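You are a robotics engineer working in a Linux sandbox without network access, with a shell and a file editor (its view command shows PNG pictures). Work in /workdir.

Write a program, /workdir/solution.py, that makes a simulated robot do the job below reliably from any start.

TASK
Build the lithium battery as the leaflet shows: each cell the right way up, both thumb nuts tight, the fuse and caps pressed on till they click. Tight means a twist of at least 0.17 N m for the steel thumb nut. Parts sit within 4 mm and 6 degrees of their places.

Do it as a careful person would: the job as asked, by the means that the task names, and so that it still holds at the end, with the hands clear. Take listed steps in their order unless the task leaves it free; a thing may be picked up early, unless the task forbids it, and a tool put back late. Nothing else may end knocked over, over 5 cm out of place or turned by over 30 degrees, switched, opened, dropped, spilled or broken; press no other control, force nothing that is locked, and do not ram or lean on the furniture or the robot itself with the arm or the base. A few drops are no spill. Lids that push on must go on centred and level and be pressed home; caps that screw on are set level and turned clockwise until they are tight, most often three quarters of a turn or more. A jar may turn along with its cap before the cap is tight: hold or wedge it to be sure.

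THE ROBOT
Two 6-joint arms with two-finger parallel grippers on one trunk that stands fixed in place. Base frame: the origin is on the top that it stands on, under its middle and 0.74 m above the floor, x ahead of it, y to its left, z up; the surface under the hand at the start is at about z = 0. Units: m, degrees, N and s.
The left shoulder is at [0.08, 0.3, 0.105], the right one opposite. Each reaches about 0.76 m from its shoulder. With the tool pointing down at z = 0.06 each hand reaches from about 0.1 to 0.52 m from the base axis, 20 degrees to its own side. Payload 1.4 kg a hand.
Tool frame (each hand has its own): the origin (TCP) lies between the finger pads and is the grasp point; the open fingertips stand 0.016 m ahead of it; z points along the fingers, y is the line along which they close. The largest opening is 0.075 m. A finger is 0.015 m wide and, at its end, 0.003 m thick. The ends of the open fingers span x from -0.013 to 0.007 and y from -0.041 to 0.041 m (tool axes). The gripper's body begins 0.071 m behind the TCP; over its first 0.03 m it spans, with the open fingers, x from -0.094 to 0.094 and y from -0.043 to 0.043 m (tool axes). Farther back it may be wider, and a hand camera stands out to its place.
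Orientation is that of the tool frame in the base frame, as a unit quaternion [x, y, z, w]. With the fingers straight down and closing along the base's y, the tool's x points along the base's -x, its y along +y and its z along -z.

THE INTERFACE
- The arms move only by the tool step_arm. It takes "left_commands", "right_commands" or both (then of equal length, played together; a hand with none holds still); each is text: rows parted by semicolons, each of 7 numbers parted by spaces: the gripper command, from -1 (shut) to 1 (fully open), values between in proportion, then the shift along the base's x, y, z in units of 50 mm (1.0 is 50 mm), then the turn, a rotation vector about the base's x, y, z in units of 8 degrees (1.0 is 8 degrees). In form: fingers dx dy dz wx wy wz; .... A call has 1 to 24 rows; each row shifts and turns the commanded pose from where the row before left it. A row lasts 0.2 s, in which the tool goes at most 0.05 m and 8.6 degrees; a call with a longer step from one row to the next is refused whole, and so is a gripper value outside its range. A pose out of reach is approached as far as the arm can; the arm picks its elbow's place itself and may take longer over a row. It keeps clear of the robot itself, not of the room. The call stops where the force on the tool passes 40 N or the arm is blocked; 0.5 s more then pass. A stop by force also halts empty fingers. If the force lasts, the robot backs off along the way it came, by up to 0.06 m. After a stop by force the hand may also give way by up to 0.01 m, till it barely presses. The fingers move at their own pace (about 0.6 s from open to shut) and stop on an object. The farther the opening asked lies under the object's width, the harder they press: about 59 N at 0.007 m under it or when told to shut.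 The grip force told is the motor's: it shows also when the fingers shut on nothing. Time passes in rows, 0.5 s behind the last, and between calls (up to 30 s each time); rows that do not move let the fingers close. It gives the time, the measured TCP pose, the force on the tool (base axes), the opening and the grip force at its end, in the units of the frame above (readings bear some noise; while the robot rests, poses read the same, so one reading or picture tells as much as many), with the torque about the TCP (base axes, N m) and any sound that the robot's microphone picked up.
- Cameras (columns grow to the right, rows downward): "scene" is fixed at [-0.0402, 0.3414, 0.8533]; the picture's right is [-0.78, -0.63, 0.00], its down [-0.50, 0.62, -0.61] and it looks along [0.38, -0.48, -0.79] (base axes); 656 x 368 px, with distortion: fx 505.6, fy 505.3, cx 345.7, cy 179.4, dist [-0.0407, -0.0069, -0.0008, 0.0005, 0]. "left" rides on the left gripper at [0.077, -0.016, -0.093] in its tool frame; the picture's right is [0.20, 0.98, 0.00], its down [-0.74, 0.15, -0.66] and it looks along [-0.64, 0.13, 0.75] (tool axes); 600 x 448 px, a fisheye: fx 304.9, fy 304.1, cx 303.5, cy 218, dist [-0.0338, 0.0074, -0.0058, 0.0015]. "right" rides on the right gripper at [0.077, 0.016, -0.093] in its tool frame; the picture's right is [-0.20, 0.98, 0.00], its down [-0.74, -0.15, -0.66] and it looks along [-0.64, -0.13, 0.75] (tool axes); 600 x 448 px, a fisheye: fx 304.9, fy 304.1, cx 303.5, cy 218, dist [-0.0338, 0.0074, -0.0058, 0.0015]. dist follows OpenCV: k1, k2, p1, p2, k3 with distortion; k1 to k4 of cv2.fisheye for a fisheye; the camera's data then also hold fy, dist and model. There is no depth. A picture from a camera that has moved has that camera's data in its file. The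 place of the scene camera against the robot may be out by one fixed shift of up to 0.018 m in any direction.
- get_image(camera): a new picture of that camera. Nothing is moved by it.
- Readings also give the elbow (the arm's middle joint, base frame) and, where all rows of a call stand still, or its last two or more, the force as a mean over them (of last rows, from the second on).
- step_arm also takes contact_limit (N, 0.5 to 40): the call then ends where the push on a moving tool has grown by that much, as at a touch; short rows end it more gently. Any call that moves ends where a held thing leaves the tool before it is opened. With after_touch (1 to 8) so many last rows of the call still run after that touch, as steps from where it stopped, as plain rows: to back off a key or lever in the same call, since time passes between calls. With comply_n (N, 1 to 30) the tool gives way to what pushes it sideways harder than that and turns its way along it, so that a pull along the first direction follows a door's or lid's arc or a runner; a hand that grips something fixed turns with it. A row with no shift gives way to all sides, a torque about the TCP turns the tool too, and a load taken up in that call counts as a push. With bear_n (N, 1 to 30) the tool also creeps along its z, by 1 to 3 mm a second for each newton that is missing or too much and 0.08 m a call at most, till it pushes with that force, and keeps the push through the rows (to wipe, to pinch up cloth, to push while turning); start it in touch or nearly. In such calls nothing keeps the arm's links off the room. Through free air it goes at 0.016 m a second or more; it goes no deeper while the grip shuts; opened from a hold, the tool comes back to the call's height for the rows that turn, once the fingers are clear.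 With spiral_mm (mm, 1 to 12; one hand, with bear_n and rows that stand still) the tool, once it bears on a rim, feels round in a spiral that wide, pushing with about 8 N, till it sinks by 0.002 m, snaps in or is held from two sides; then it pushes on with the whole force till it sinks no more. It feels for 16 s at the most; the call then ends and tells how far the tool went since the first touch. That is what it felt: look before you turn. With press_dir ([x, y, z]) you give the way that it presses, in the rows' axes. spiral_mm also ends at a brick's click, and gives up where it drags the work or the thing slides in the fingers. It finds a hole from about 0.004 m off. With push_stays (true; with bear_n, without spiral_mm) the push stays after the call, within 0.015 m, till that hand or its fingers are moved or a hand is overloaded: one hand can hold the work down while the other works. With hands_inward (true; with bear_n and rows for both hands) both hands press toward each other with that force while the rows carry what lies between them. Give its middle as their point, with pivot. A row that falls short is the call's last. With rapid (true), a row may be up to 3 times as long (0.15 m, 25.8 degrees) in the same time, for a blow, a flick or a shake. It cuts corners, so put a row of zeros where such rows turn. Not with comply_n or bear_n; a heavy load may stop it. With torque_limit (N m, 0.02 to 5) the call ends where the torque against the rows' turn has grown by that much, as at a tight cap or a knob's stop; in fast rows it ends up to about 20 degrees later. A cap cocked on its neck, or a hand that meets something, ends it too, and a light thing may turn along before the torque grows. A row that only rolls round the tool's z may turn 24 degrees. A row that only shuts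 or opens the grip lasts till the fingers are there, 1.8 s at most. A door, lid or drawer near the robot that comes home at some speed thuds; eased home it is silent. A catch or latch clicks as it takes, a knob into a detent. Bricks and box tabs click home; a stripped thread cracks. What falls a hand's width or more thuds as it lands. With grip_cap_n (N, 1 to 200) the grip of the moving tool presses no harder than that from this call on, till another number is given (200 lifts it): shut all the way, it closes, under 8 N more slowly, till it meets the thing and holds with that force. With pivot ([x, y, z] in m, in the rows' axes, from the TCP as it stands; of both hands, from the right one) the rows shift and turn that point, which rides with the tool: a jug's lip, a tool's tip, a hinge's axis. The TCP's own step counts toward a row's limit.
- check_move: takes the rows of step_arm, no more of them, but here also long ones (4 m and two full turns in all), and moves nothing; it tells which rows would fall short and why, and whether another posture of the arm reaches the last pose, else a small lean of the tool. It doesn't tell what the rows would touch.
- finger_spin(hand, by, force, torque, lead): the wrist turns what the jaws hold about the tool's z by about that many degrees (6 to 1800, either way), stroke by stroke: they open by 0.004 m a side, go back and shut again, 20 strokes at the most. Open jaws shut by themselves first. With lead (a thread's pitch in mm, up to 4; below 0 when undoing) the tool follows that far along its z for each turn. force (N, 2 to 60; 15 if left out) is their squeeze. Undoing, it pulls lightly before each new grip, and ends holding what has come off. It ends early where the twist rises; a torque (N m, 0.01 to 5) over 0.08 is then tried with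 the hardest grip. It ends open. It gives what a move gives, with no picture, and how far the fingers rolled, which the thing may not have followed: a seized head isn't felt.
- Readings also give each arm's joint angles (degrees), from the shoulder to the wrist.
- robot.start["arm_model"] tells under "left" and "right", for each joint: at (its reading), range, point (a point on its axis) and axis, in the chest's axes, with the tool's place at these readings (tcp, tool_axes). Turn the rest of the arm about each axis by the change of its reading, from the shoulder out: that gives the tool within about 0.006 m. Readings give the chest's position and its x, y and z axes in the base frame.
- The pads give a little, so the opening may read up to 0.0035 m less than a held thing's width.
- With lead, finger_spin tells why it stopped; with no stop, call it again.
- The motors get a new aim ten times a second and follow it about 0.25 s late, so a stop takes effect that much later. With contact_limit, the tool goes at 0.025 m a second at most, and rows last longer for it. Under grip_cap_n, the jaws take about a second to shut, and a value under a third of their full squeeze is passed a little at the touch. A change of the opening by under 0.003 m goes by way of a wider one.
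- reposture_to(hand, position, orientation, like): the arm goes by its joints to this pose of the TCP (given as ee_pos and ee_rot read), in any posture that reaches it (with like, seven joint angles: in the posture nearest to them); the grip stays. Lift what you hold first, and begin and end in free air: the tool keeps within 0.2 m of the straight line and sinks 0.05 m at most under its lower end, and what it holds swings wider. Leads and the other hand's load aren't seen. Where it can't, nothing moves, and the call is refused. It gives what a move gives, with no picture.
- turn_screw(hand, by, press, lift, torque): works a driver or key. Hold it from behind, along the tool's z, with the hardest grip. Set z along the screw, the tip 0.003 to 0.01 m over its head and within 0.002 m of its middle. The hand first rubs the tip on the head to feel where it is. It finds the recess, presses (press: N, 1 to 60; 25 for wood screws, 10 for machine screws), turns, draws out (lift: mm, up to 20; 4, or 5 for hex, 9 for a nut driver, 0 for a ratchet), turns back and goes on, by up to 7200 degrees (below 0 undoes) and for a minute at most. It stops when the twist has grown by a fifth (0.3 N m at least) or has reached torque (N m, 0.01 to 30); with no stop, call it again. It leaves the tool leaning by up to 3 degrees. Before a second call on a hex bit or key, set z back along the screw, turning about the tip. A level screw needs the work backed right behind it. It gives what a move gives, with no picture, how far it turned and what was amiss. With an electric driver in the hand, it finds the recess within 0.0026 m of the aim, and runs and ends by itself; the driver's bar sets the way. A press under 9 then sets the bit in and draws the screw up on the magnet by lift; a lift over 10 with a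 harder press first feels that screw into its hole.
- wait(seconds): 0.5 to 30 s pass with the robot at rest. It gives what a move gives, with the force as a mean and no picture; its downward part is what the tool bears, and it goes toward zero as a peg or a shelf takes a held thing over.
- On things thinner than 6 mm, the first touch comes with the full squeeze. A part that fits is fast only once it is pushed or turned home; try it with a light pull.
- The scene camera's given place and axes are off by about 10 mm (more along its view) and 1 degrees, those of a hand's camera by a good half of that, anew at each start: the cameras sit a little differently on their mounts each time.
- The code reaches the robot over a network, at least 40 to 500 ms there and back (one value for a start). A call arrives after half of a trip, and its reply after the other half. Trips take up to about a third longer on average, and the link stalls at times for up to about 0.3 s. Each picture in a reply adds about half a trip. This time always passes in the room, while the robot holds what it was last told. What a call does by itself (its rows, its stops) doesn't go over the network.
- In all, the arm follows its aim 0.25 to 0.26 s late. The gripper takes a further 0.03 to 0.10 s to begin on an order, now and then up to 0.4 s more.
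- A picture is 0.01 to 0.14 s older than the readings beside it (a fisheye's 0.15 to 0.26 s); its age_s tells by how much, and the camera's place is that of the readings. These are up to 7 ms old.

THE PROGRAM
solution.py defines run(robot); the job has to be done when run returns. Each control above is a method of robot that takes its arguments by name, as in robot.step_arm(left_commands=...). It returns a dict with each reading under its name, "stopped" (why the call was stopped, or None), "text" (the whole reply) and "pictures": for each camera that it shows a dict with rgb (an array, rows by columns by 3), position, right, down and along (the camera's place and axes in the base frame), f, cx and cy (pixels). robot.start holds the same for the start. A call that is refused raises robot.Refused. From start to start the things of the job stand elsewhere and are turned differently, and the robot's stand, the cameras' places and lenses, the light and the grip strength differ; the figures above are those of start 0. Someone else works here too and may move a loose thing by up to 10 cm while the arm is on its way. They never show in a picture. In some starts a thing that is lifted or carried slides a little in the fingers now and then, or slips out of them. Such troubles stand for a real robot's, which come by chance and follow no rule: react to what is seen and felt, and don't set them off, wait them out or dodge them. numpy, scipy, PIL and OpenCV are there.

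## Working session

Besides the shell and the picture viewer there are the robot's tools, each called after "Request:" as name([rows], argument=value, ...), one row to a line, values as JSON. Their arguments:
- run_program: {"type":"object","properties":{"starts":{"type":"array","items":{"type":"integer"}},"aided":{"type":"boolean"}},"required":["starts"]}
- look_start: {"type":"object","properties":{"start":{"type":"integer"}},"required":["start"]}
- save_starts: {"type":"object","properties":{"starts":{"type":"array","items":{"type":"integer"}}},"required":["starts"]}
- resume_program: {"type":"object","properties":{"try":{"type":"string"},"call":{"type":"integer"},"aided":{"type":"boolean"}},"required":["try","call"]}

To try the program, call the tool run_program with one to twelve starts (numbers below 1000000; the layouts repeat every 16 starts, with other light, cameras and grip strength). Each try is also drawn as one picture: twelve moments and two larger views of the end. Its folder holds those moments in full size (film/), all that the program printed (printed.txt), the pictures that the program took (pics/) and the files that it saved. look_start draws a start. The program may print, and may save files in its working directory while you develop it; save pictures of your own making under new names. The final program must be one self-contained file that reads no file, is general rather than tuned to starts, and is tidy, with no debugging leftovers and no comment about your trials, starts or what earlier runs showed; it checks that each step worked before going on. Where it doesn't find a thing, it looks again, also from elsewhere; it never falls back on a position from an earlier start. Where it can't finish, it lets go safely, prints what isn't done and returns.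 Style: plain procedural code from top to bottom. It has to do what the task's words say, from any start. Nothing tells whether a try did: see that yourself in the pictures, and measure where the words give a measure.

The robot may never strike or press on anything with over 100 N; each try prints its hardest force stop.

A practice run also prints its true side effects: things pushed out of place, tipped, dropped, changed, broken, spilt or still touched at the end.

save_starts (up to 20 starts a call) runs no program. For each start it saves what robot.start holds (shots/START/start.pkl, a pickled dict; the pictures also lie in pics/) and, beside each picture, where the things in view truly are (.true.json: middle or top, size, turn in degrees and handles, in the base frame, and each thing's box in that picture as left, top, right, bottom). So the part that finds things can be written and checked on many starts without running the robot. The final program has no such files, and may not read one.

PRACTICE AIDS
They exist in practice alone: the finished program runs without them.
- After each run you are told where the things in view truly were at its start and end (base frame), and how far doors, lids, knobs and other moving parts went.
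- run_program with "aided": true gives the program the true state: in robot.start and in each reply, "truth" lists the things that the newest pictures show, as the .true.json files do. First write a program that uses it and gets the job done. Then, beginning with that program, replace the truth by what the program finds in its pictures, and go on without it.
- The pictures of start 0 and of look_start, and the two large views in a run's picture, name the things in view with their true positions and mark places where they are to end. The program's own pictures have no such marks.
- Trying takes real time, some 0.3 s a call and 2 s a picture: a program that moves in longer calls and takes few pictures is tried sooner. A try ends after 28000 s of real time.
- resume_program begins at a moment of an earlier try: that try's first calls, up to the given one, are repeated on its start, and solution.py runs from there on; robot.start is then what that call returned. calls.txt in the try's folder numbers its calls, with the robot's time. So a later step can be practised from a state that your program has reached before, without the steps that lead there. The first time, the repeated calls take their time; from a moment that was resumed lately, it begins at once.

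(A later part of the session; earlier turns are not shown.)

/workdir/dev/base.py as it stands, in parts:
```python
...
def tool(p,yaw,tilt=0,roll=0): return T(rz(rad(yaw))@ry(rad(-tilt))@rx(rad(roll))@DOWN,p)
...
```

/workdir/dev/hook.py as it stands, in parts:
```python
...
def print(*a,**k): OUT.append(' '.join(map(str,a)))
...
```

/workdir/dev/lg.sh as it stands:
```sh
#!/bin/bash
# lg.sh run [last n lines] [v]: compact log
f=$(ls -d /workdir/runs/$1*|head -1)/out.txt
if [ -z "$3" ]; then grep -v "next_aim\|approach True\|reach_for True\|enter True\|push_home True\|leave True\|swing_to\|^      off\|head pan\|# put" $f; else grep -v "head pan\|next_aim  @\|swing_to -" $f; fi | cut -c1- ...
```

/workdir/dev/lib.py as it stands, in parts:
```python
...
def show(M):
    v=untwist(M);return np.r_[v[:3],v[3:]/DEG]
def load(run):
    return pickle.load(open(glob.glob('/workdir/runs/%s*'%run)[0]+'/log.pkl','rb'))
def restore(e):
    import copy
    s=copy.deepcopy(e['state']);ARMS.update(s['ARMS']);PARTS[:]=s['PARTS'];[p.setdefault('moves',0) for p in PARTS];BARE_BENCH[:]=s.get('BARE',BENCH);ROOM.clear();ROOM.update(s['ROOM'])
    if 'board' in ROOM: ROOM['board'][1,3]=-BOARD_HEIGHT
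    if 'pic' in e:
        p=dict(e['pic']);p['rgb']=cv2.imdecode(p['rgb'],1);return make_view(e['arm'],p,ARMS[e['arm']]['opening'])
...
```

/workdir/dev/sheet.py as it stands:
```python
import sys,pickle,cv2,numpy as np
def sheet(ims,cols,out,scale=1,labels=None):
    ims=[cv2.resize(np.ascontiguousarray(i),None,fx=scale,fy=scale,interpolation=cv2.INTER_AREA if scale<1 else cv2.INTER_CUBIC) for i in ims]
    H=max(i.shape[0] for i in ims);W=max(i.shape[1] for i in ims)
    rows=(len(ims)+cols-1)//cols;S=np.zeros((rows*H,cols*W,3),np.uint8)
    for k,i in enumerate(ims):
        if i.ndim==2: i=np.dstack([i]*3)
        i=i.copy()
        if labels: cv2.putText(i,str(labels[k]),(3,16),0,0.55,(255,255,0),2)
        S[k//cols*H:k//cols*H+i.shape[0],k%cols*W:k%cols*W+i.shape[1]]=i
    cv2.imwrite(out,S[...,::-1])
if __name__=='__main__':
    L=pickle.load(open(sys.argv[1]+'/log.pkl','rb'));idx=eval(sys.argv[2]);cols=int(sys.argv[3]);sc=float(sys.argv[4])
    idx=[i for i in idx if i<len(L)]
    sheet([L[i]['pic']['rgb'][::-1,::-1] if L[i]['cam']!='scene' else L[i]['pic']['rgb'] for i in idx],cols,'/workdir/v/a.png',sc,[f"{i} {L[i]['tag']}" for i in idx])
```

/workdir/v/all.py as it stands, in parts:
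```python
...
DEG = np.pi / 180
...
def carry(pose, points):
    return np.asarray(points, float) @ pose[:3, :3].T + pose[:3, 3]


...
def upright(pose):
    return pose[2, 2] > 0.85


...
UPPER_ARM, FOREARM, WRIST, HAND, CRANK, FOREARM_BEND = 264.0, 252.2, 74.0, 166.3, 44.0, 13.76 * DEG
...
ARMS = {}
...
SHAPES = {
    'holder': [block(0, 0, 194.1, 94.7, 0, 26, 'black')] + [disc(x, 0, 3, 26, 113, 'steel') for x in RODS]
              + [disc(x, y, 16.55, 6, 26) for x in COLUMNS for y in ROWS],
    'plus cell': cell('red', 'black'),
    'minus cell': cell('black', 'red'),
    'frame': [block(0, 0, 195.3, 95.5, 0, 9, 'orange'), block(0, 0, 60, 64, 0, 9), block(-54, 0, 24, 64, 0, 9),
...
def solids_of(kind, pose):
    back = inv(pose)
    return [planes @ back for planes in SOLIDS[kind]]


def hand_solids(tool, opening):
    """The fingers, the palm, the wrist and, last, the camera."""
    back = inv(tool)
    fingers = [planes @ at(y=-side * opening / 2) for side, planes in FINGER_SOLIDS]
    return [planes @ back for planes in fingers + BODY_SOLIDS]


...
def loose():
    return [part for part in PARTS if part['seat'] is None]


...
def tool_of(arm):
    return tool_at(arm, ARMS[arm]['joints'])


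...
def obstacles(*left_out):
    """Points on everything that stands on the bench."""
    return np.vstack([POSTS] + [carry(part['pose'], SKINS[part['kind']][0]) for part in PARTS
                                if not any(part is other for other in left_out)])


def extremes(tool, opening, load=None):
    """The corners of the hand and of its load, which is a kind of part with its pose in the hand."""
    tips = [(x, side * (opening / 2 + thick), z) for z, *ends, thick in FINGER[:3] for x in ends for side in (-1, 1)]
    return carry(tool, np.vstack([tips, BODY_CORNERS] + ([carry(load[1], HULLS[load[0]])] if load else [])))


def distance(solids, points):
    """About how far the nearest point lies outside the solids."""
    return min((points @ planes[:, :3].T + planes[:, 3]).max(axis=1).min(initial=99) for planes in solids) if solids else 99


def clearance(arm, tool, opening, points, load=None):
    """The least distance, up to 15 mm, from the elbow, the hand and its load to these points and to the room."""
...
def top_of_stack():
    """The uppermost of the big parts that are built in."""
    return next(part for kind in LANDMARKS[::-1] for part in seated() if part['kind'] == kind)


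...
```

View /workdir/v/a.png

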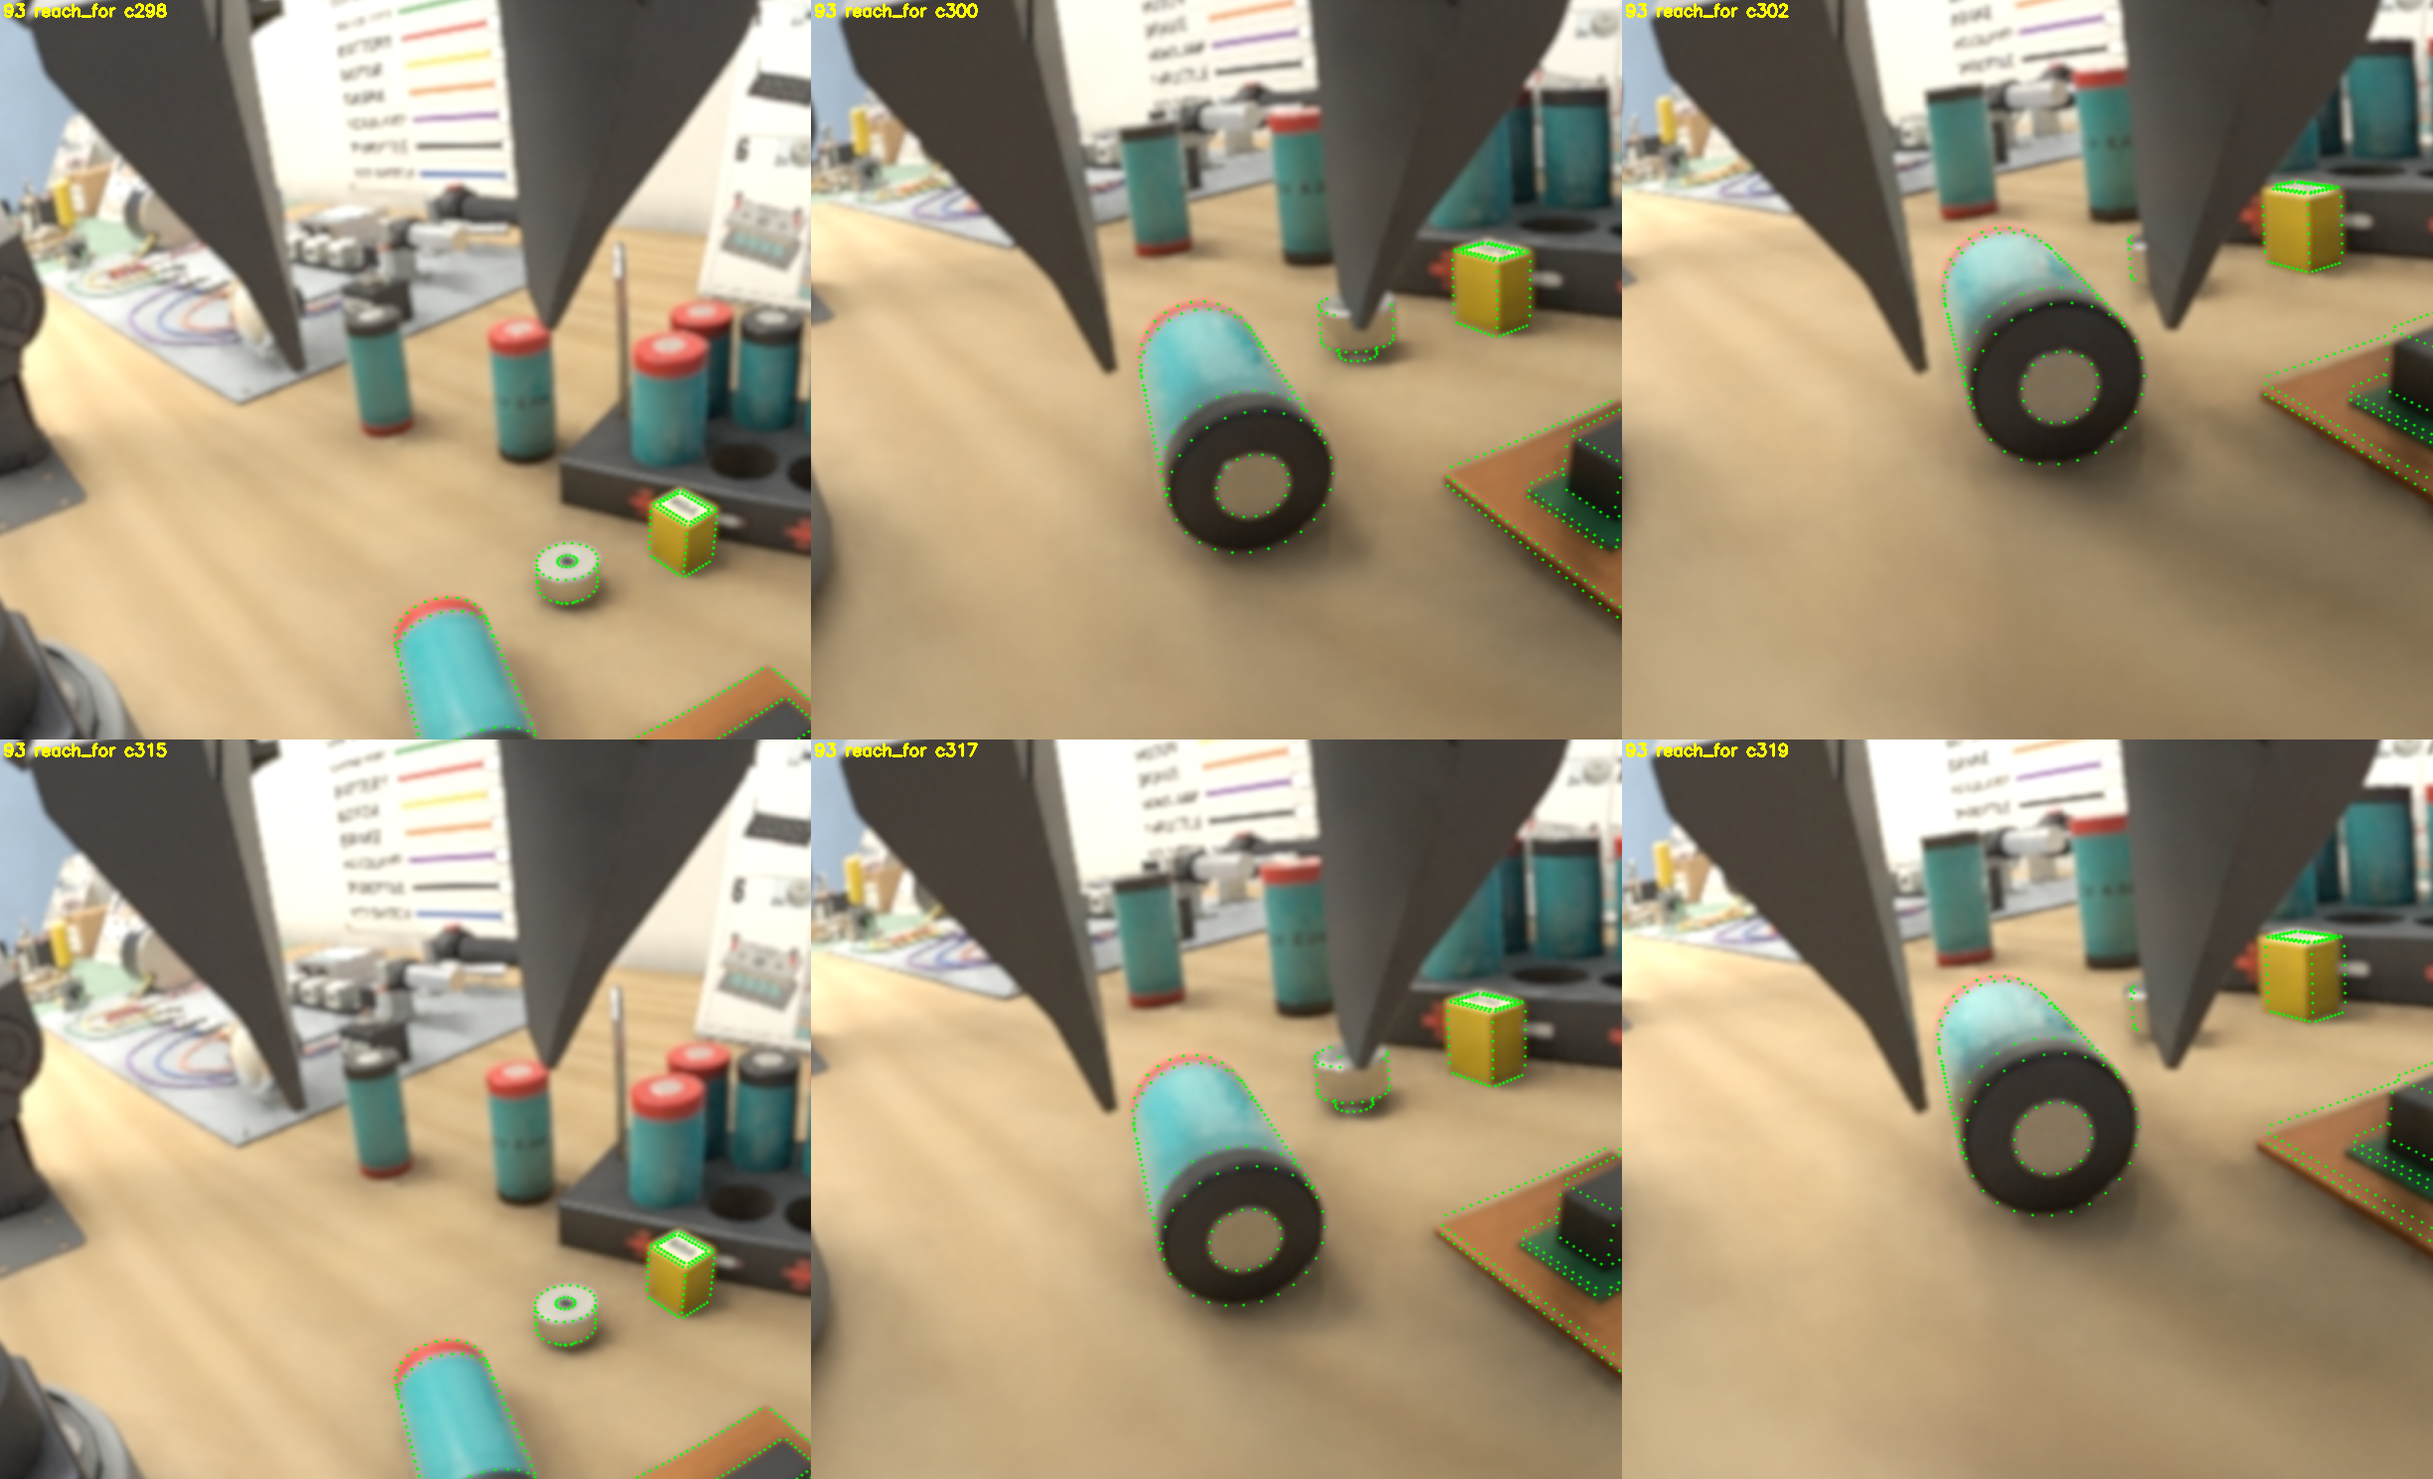

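```bash
cd /workdir; export OMP_NUM_THREADS=1; python3 - <<'E'
exec(open('/workdir/dev/lib.py').read())
L=load('045_start93')
for e in L:
    if 'pic' in e and e['state']['calls'] in (300,302,317,319,333,335):
        v=restore(e);p=[p for p in loose() if not upright(p['pose'])][0]
        print(e['state']['calls'],ARMS['right']['joints']/DEG,(ARMS['right']['aim']-ARMS['right']['joints'])/DEG,tool_of('right')[:3,3],tool_of('right')[:3,2],p['pose'][:3,3],extremes(tool_of('right'),45)[:,2].min(),clearance('right',tool_of('right'),45,obstacles(p)))
        print('   wrist',carry(tool_of('right'),[-CRANK,0,-HAND]),'off',show(inv(tool_of('right'))@p['pose'])[:3])
E
for s in 92 97; do echo == $s; W=130 dev/lg.sh 045_start$s | grep -v "height_over\|gauge True\|pick True" | head -120 | cut -c1-110 | paste -sd' ' | sed 's/  */ /g; s/pic [0-9]* t [0-9]* cpu [0-9]*//g' | fold -w 3000; done
```

```text
300 [ 75.94 -28.05 145.49  31.72  10.68  11.89] [-0.18  0.45  0.4  -0.3   0.3  -0.28] [127.07 -73.7   56.39] [ 0.28  0.5  -0.82] [156.21 -16.53  17.97] 38.896546082430156 11.282152318693278
   wrist [  97.79 -125.24  217.88] off [-30.55   1.81  68.25]
302 [ 76.74 -26.82 149.52  26.43  10.97  12.72] [ 0.18  0.45  0.4  -0.3   0.3   0.28] [123.9  -73.79  36.9 ] [ 0.28  0.5  -0.82] [156.25 -16.87  17.47] 19.522829777856177 10.266750203274768
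   wrist [  95.1  -125.89  198.29] off [-42.4   -1.34  53.51]
317 [ 75.62 -29.1  145.47  32.25  10.82  12.06] [-0.18  0.45  0.4  -0.3   0.3  -0.28] [128.36 -75.2   59.57] [ 0.28  0.51 -0.81] [157.72 -16.82  18.15] 42.17070590509672 9.836265871184452
   wrist [  98.2  -128.03  220.48] off [-29.08   2.72  71.65]
319 [ 76.36 -26.94 149.42  26.33  11.06  12.48] [ 0.18  0.45  0.4  -0.3   0.3   0.28] [126.04 -73.34  38.15] [ 0.28  0.51 -0.82] [156.   -16.9   17.64] 20.742294275914066 10.563506994188486
   wrist [  96.3  -125.98  199.19] off [-40.2    0.85  53.72]
333 [ 75.1  -23.47 141.28  35.42   8.92  12.44] [ 0.18  0.45  0.4  -0.3   0.3   0.28] [125.62 -70.85  57.33] [ 0.24  0.45 -0.86] [155.85 -16.38  18.12] 39.77547192077138 15
   wrist [ 103.53 -112.09  222.87] off [-33.66  -0.45  65.46]
335 [ 75.08 -21.78 146.94  27.94   9.05  11.95] [ 0.18  0.45  0.4  -0.3   0.3  -0.28] [125.97 -72.93  29.73] [ 0.25  0.45 -0.86] [155.65 -16.65  17.34] 12.167928817819703 15
   wrist [ 103.1  -114.24  195.14] off [-48.34   0.68  43.17]
== 92
 survey True [('holder', 367, -232), ('frame', 189, -481), ('cover', 447, -485), ('minus cell', 499, -64), (' set_down True @53 # begin plus cell call 53  # begin minus cell call 81  # begin plus cell call 108  # begin minus cell call 135  # begin plus cell call 160  # begin minus cell call 186  # begin plus cell call 212  # begin minus cell call 238  # begin frame call 266  # begin wide link call 291  # begin red link call 322  enter False @411 SLID [ 0.6 0.1 0.1 1.6 -0.6 -4.6] z88 @489 enter False @489 # begin black link call 511  # begin cover call 542  glance True @560 # begin nut call 572  # begin nut call 615  # fasten call 645  run_nut False right 4.2 range 240 @688 run_nut True right 9.0 range 240 @753 run_nut False right -0.6 range 240 @758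 STOP@792 stopped in row 15 (right hand): the held thing left the tool; the commanded pose is now the measure run_nut True right 5.0 range 240 @792 tighten True @800 tighten True @812 # begin fuse call 815  TEXT@863 heard: snap # begin red cap call 868  forget red cap(252,-180 lean0) reach_for @875 reach_for False @875 pick False red cap right c0.93 tilt-0 w34.1 @875 free_hand None @876 adopt red cap(253,-180 lean0) @878 adopt red cap(252,-180 lean0) @880 search True @880 enter False @997 enter False @1093 enter False @1193 set_down True @1207 free_hand None @1208 search True @1210 TEXT@1237 heard: snap # begin black cap call 1242  TEXT@1272 heard: snap free_hand None @1280 free_hand None @1281 The battery is built. # end call 1283 
== 97
 survey True [('holder', 411, -238), ('frame', 214, -438), ('cover', 461, -443), ('plus cell', 473, 117), ('m # begin minus cell call 29  approach False @44 # begin minus cell call 68  approach False @81 # begin plus cell call 104  approach False @119 # begin plus cell call 137  # begin minus cell call 171  # begin minus cell call 198  # begin plus cell call 230  # begin plus cell call 261  set_down True @288 # begin frame call 315  # begin wide link call 346  # begin red link call 378  # begin black link call 428  set_down False @447 set_down True @458 free_hand None @459 search True @461 set_down True @489 # begin cover call 529  glance True @545 # begin nut call 557  # begin nut call 589  enter False @690 # fasten call 712  run_nut False right 4.2 range 150 @759 STOP@829 stopped in row 15 (right hand): the held thing left the tool; the commanded pose is now the measure run_nut True right 9.0 range 240 @829 run_nut False right -0.6 range 240 @834 STOP@872 stopped in row 20 (right hand): the held thing left the tool; the commanded pose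 is now the measure run_nut True right 5.0 range 135 @872 tighten True @880 tighten True @892 # begin fuse call 895  TEXT@931 heard: snap # begin red cap call 936  forget red cap(260,-204 lean0) reach_for @942 reach_for False @942 pick False red cap right c1.64 tilt10 w33.7 @942 free_hand None @943 adopt red cap(259,-202 lean0) @946 adopt red cap(259,-201 lean0) @948 search True @948 TEXT@976 heard: snap # begin black cap call 981  reach_for False @985 pick False black cap right c1.27 tilt20 w33.8 @985 free_hand None @986 search True @989 TEXT@1019 heard: snap free_hand None @1025 free_hand None @1026 The battery is built. # end call 1028 
```

```bash
cd /workdir; W=110 dev/lg.sh 045_start92 3000 v | awk '/begin red cap/,/@1000/' | grep -v height_over | head -75; R=045 python3 dev/multi.py 3 0.7 92:875,900,904,906 97:942,985
```

```text
# begin red cap call 868 pic 287 t 2795 cpu 196
  forget red cap(252,-180 lean0) reach_for @875
  reach_for False @875
  pick False red cap right c0.93 tilt-0 w34.1  @875
  free_hand None @876
  adopt red cap(253,-180 lean0) @878
  adopt red cap(252,-180 lean0) @880
  search True @880
  reach_for True @888
  pick True red cap right c1.31 tilt20 w19.8 [-0.3 -0.  -0.4  0.  -0.2  0. ] @891
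# put red cap call 891 pic 296 t 2832 cpu 201
      off [ 4.6  0.6 46.4 -0.3 -0.1  0.3] F [-1.2 -0.6 -1. ] @894
  gauge True [-6.7 -0.4 23.2] @898
      off [ 1.1  0.7 22.8  0.2  0.4 -0.1] F [-1.4  0.1  0.3] @900
  approach True @900
      off [-0.5  0.7 15.9  0.2  0.  -0. ] F [0.2 0.1 0.7] @903
      off [-0.1 -1.  14.2 -0.2  0.1  0.1] F [0.9 0.1 0.4] @905
      off [ 0.6 -0.5 13.9 -0.2 -0.2 -0.2] F [ 0.3  0.3 -0.5] @907
      off [ 0.5  0.2 14.6  0.  -0.1 -0.2] F [-0.8 -0.1 -0.9] @909
      off [ 5.  -1.7  0.4 -1.1 -2.4  0.4] F [-0.4  0.4  0.3] @911
    next_aim [0. 0.] @912
      off [ 1.1  0.4 15.7 -0.  -0.2  0.1] F [ 0.2 -0.2 -0.2] @914
      off [ 0.4  0.3 15.4 -0.   0.  -0. ] F [1.  0.6 1. ] @916
      off [ 5.  -2.5  0.2 -1.3 -2.  -0. ] F [0.7 1.3 0. ] @918
    next_aim [0. 0.] @919
      off [ 2.   0.8 16.2 -0.1 -0.4  0. ] F [-0.8  0.7 -0.1] @921
      off [ 1.3  0.4 14.5  0.1 -0.2 -0.3] F [0.1 0.1 1. ] @923
      off [ 0.7 -0.7 15.1 -0.3  0.1 -0.3] F [ 0.8  0.2 -0.4] @925
      off [ 0.4 -0.3 15.2 -0.2 -0.  -0.3] F [-0.8 -0.4  1.1] @927
      off [ 5.1 -2.4 -0.7 -1.4 -2.5  0.7] F [0.9 0.8 1.1] @929
    next_aim [0. 0.] @930
      off [ 1.   0.9 15.1  0.1 -0.3  0.2] F [ 0.5  0.5 -0.3] @932
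      off [ 0.2  0.6 15.7 -0.   0.1 -0.2] F [ 0.3 -0.6  0.4] @934
      off [ 5.1 -2.8  0.8 -1.3 -2.  -0.1] F [0.1 1.3 0.8] @936
    next_aim [0. 0.] @937
      off [ 2.3  0.4 15.3  0.2 -0.2  0.1] F [ 0.8 -0.3  0.1] @939
      off [ 1.7 -0.4 15.1 -0.2  0.  -0.5] F [ 1.2  0.1 -0.7] @941
      off [ 0.9 -0.7 14.9 -0.  -0.2 -0.1] F [-0.9  0.  -0.5] @943
      off [-0.7  0.5 16.6  0.1  0.1 -0.2] F [-0.3  0.6 -0.8] @945
      off [ 5.  -2.2 -1.7 -1.7 -2.6  0.2] F [ 1.1  1.1 -0.2] @947
    next_aim [0. 0.] @948
      off [ 1.7  1.  13.7 -0.4 -0.2  0. ] F [ 0.8  0.3 -0.6] @950
      off [ 1.   1.3 14.7  0.   0.  -0.1] F [ 1.  -0.4 -0.7] @952
      off [ 0.4  0.4 16.3  0.3  0.2 -0. ] F [1.2 0.1 1. ] @954
      off [ 5.  -2.7  0.5 -1.  -2.4 -0.2] F [ 0.6  1.5 -0.2] @956
    next_aim [0. 0.] @957
      off [ 1.9 -0.  15.8  0.1 -0.3 -0.2] F [1.3 0.2 0.5] @959
      off [ 1.  -0.5 16.3  0.  -0.  -0.2] F [0.1 0.2 0.6] @961
      off [ 0.3  0.4 14.9  0.1  0.1 -0.1] F [-0.9 -0.2 -0.4] @963
      off [ 5.1 -2.4 -1.  -1.7 -2.1 -0.1] F [1.2 0.8 0. ] @965
    next_aim [0. 0.] @966
      off [ 2.   1.5 15.4  0.1 -0.2 -0.1] F [-0.7  0.   0.9] @968
      off [ 1.6  0.1 15.1 -0.  -0.1 -0.3] F [ 0.2  0.8 -0.3] @970
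      off [-0.1  0.  15.6 -0.   0.2 -0.3] F [-0.2  0.2  0.4] @972
      off [ 5.1 -2.5 -1.2 -1.4 -2.7  0.1] F [-0.4  2.3 -0.5] @974
    next_aim [0. 0.] @975
      off [ 1.9  0.2 15.  -0.  -0.4  0.1] F [ 1.  -0.3 -0.1] @977
      off [ 0.7  1.2 14.9  0.   0.  -0.2] F [-0.4 -0.5  0.1] @979
      off [ 0.1  0.9 15.3  0.1  0.2 -0.3] F [-1.2  0.   0.6] @981
      off [ 0.4 -0.9 15.  -0.2 -0.1  0.1] F [ 0.1 -0.8 -0.2] @983
      off [ 6.  -0.3  6.8 -0.3 -2.  -0.1] F [ 0.5 -0.6  3.1] @985
    next_aim [0. 0.] @986
      off [ 1.6  1.2 14.7  0.  -0.5 -0.3] F [-0.5 -0.4 -0.5] @988
      off [ 0.3  1.1 15.2  0.  -0.2  0. ] F [0.4 0.5 0.9] @990
      off [-0.7  0.4 15.9  0.1  0.4  0.1] F [-0.2 -0.4  1.2] @992
      off [ 0.4  0.1 15.2  0.  -0.1  0.1] F [-0.5  0.2 -0.6] @994
      off [ 5.  -2.7 -1.5 -1.3 -2.2  0.1] F [0.3 2.6 0.8] @996
  enter False @997
      off [ 2.4 -0.  43.2 -0.3 -0.3  0.1] F [1.3 0.5 1.5] @1002
  gauge True [-8.2 -0.8 25.5] @1006
      off [ 1.2 -0.1 24.3  0.7  0.2 -0. ] F [-1.6  0.  -0.7] @1008
  approach True @1008
      off [ 0.2  0.2 14.1 -0.1 -0.  -0.2] F [-1.2  0.4  0.1] @1011
      off [ 5.9 -2.7  0.1 -1.2 -2.2  0. ] F [0.4 0.2 0.4] @1013
    next_aim [0. 0.] @1014
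```

View /workdir/v/a.png

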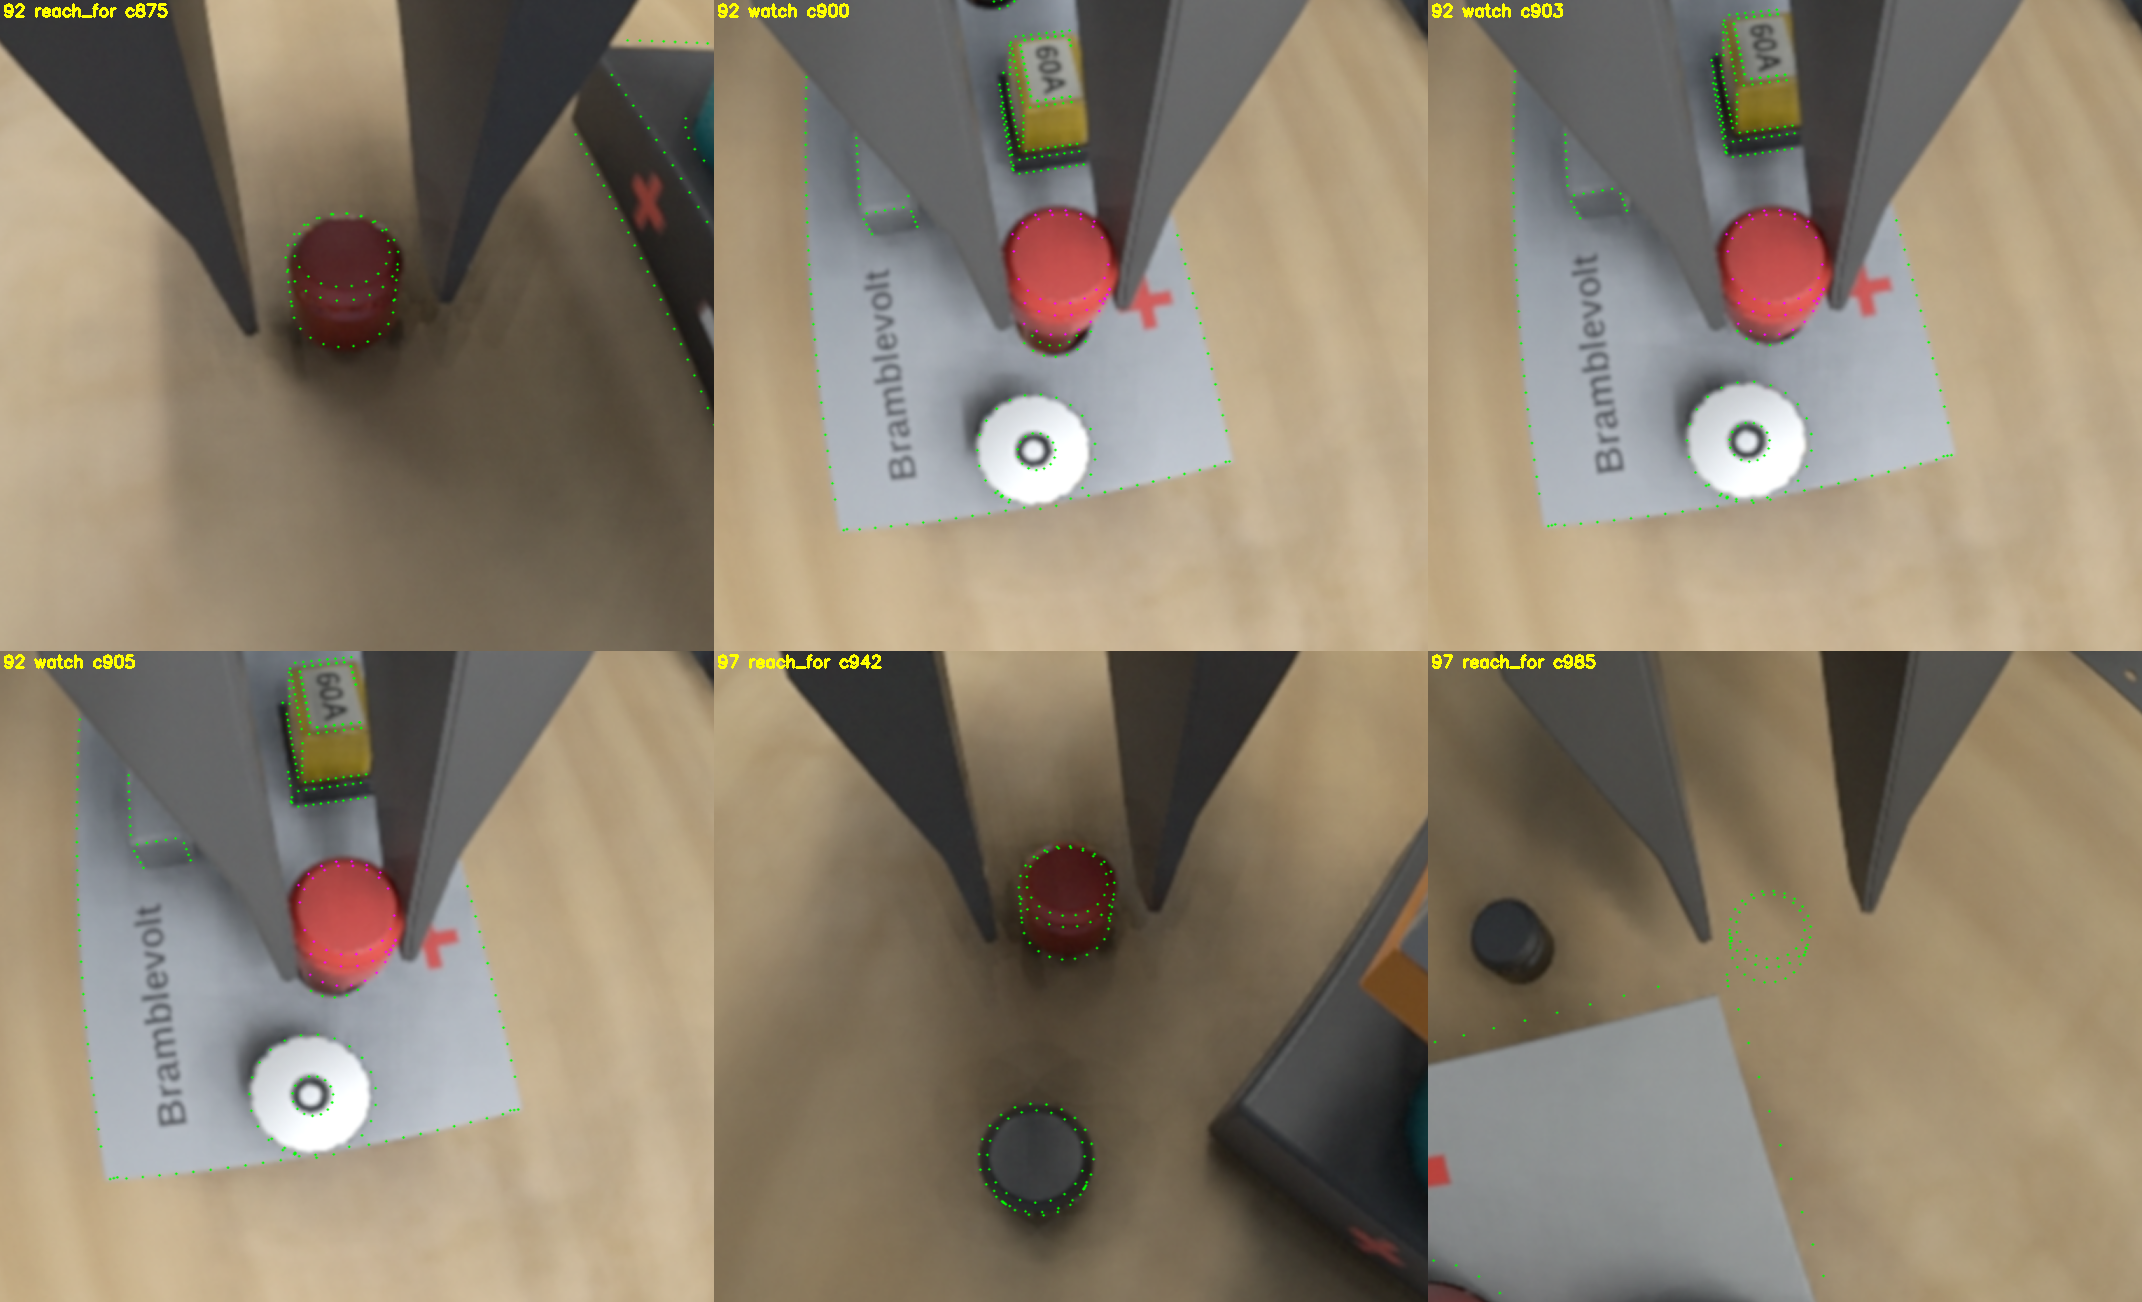

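```bash
cd /workdir; W=110 dev/lg.sh 045_start92 3000 v | awk '/set_down True @1207/,/begin black cap/' | grep -v height_over | head -30; CROP=200,440,150,390 R=045 python3 dev/multi.py 4 0.7 92:891,897,909,911,985,1005,1013,1237
```

```text
  set_down True @1207
  free_hand None @1208
  search True @1210
  reach_for True @1218
  pick True red cap right c1.41 tilt10 w19.7 [ 0.9  0.3 -3.2 -0.1  0.2  0. ] @1221
# put red cap call 1221 pic 435 t 3579 cpu 228
      off [ 1.4  0.2 45.3  0.1  0.7 -0. ] F [ 1.6 -0.5  1.1] @1225
  gauge True [-0.9  0.4 17.5] @1229
      off [ 1.6  0.2 22.2  0.1 -0.2 -0.1] F [1.1 0.  1. ] @1231
  approach True @1231
      off [ 0.2  0.4 14.9  0.4 -0.  -0.1] F [ 0.4 -0.8 -0.1] @1234
      off [ 3.2 -1.4  2.  -1.  -1.3 -0.1] F [-0.6  1.1  1.4] @1236
  enter True @1236
  TEXT@1237 heard: snap
      off [ 1.2 -0.5  0.6  0.   0.3  0.1] F [-0.5 -1.2 13.8] @1238
  push_home True @1238
  leave True @1242
# begin black cap call 1242 pic 442 t 3644 cpu 230
```

View /workdir/v/a.png

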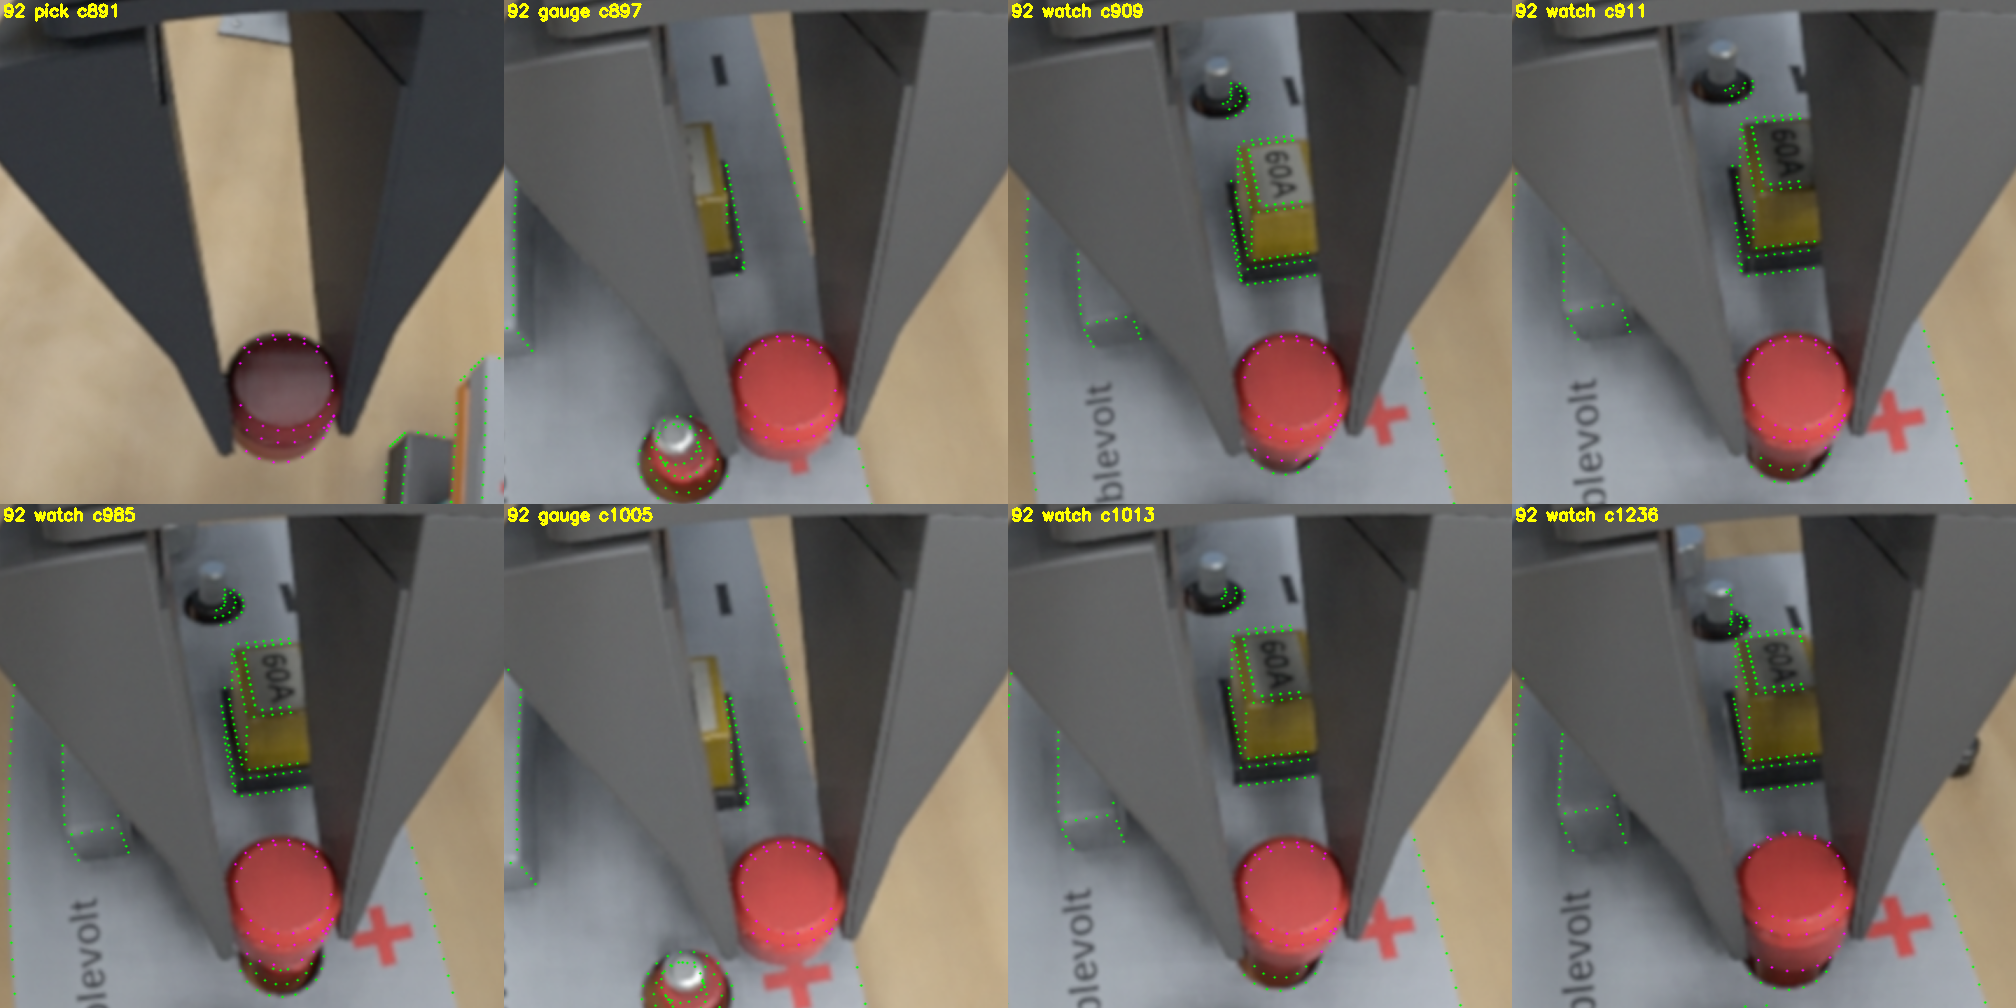

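```bash
cd /workdir; export OMP_NUM_THREADS=1; cat > dev/ga.py <<'E'
exec(open('/workdir/dev/lib.py').read())
import re
for d in sorted(glob.glob('/workdir/runs/%s_start*'%sys.argv[1])):
    L=pickle.load(open(d+'/log.pkl','rb'));row=[]
    for i,e in enumerate(L):
        if e['tag']=='gauge':
            v=restore(e);arm=e['arm'];p=ARMS[arm]['held'];top=top_of_stack();tool=v['tool'];b=p['in hand']
            nx=next((x for x in L[i+1:] if x['state']['ARMS'][arm]['held'] is not None),None)
            a=nx['state']['ARMS'][arm]['held']['in hand']
            roof=top['pose'][2,3]+SHAPES[top['kind']][0][6]
            pts=obstacles(p);hi=pts[pts[:,2]>roof+2]
            n=0
            for x in L[i+1:]:
                if x['tag']!='watch': break
                n+=1
            row.append('%s %+.1f c%.0f n%d'%(p['kind'].replace(' ','')[:6],(tool[:3,:3]@(a-b)[:3,3])[2],distance(hand_solids(tool,p['width'])+solids_of(p['kind'],tool@b),hi),n))
    print(d[-3:],' | '.join(row))
E
python3 dev/ga.py 045
```

```text
100 wideli -0.4 c47 n10
101 wideli -0.2 c47 n4 | redlin +0.7 c6 n4 | blackl +1.7 c8 n35 | nut -0.4 c6 n8 | nut +0.3 c6 n4 | fuse -1.2 c10 n7 | redcap +0.5 c5 n7 | blackc +0.4 c3 n7
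t90 wideli -0.8 c47 n4 | redlin -0.2 c9 n11 | blackl +0.4 c8 n4 | nut +1.1 c9 n1 | nut -0.0 c7 n4 | fuse -0.3 c9 n5 | redcap +0.2 c7 n4 | blackc -0.0 c7 n7
t91 wideli -0.4 c45 n4 | redlin +2.1 c11 n4 | blackl +0.1 c5 n5 | nut +2.9 c4 n6 | nut +1.3 c4 n4 | fuse -0.5 c8 n5 | redcap +0.1 c5 n5 | blackc +0.6 c4 n5
t92 wideli -0.6 c34 n4 | redlin +1.9 c8 n32 | redlin -0.6 c10 n32 | redlin +0.2 c10 n4 | blackl +0.1 c4 n4 | nut +1.3 c7 n11 | nut +0.8 c3 n4 | fuse +3.2 c7 n15 | redcap -2.9 c3 n44 | redcap -2.6 c1 n38 | redcap +1.5 c1 n40 | redcap +0.3 c6 n4 | blackc +0.0 c6 n6
t93 wideli -0.1 c46 n7 | redlin -0.1 c6 n5 | blackl +1.4 c10 n5 | nut -1.4 c8 n7 | nut +1.3 c1 n4
t94 wideli -0.6 c48 n4 | redlin +0.3 c8 n13 | blackl +1.0 c9 n4 | nut +2.7 c0 n7 | nut +3.2 c7 n7 | fuse -0.2 c8 n4 | redcap +0.7 c9 n7 | blackc +0.4 c7 n7
t95 wideli -0.6 c47 n4 | redlin +1.0 c11 n4 | blackl +0.4 c9 n6 | nut +0.7 c4 n38 | nut +0.0 c4 n5 | nut -0.8 c6 n9 | fuse +0.3 c9 n6 | redcap -0.2 c6 n6 | blackc -5.4 c3 n1
t96 
t97 wideli +0.1 c44 n4 | redlin -0.1 c9 n14 | blackl -0.3 c5 n7 | nut +0.4 c8 n5 | nut -0.1 c4 n41 | nut +0.1 c5 n4 | fuse +1.4 c6 n9 | redcap +2.4 c8 n4 | blackc +1.1 c7 n7
t98 wideli +0.6 c42 n5 | redlin -0.4 c5 n4 | blackl +0.5 c8 n5 | nut -0.4 c6 n5 | nut +0.5 c7 n4 | fuse +1.4 c7 n4 | redcap -0.3 c9 n4 | blackc -0.9 c5 n7
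t99 wideli -0.1 c47 n17 | redlin +0.3 c8 n4 | blackl +0.7 c6 n4 | nut +0.5 c6 n5 | nut +1.4 c5 n4 | fuse -0.3 c6 n15 | redcap +0.1 c7 n4 | blackc -1.2 c6 n5
```

```bash
cd /workdir; W=100 dev/lg.sh 045_start92 3000 v | awk '/begin red link/,/begin black link/' | grep "height_over\|pick\|gauge\|SLID\|enter" | head -32; W=100 dev/lg.sh 045_start101 3000 v | awk '/begin black link/,/begin cover/' | grep "height_over\|pick\|gauge\|SLID\|enter"; CROP=170,470,110,410 R=045 python3 dev/multi.py 4 0.55 92:332,338,347,411,413,489,497,503
```

```text
  pick True red link right c1.33 tilt-24 w12.6 [-1.5  0.2 -1.9 -0.  -1.   0.9] @333
  gauge True [ 11.4 -10.5  22.7] @340
    height_over 8.6 [0.1 1.8 8.5 0.2 0.2 0.1] @353
    height_over 9.3 [-2.2  2.4  9.1  0.2  0.4 -0.1] @357
    height_over 8.9 [ 2.9 -1.7  8.8 -0.1 -0.2 -0.5] @363
    height_over 9.3 [-1.3 -0.9  9.2  0.1  0.   0.2] @369
    height_over 8.8 [ 1.4  3.8  8.6  0.3 -0.3 -0. ] @377
    height_over 9.2 [-4.  -1.   9.2  0.   0.1 -0. ] @382
    height_over 9.1 [ 4.4  0.4  9.  -0.1  0.2 -0.5] @389
    height_over 9.4 [-1.6  5.1  9.3  0.2 -0.  -0.3] @396
    height_over 9.1 [ 2.3 -4.7  9.  -0.3  0.2 -0.4] @403
    height_over 9.1 [-3.6  2.8  9.  -0.1  0.2 -0.6] @410
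  enter False @411
  gauge True [ 10.8 -11.2  23.6] @420
    height_over 8.1 [-0.1  0.9  8.1  0.   0.   0.2] @431
    height_over 8.0 [-0.8  1.6  7.9  0.1 -0.4  0.5] @437
    height_over 9.0 [ 3.7 -2.1  8.9 -0.2 -0.1 -0.5] @443
    height_over 8.2 [-0.4 -0.2  8.   0.2 -0.1 -0.1] @454
    height_over 8.9 [ 2.   2.7  8.8 -0.1 -0.2 -0.3] @460
    height_over 9.1 [-2.7 -2.1  9.  -0.1 -0.  -0.1] @466
    height_over 9.0 [ 5.3 -0.8  8.8 -0.3 -0.3 -0.3] @470
    height_over 9.1 [-1.9  4.8  9.  -0.1  0.1 -0. ] @477
    height_over 9.1 [ 2.2 -4.4  8.9 -0.4 -0.2 -0.6] @484
    SLID [ 0.6  0.1  0.1  1.6 -0.6 -4.6] z88 @489
  enter False @489
  gauge True [ 11.6 -10.9  22.8] @498
    height_over 2.2 [ 0.3 -0.2  1.8 -0.7 -0.6 -0.3] @505
  enter True @505
    height_over -0.1 [-0.1  0.9 -0.1  0.1 -0.   0.2] @507
  pick True black link right c1.06 tilt-0 w12.5 [-0.6  0.5 -1.4 -0.  -0.3 -0.1] @415
  gauge True [ 6.5 10.9 25. ] @421
    height_over 9.1 [ 0.7 -1.5  8.8 -0.5 -0.2 -0.5] @432
    height_over 9.2 [-0.2 -2.5  8.8 -0.7 -0.5 -0.2] @440
    height_over 9.2 [ 1.9 -1.4  9.  -0.2 -0.3 -0.3] @450
    height_over 9.1 [-1.1 -1.9  8.8 -0.4  0.3 -0.2] @460
    height_over 9.3 [ 3.3  1.1  9.  -0.5 -0.6  0.1] @466
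    height_over 9.0 [-2.4 -2.   8.9 -0.3  0.  -0. ] @476
    height_over 9.2 [ 4.7 -1.6  9.  -0.3 -0.2 -0.2] @482
    height_over 4.9 [ 0.1  1.3  4.6 -0.5 -0.5 -0.1] @491
  enter True @491
    height_over 0.3 [-0.2  0.3  0.  -0.4 -0.4 -0.1] @493
```

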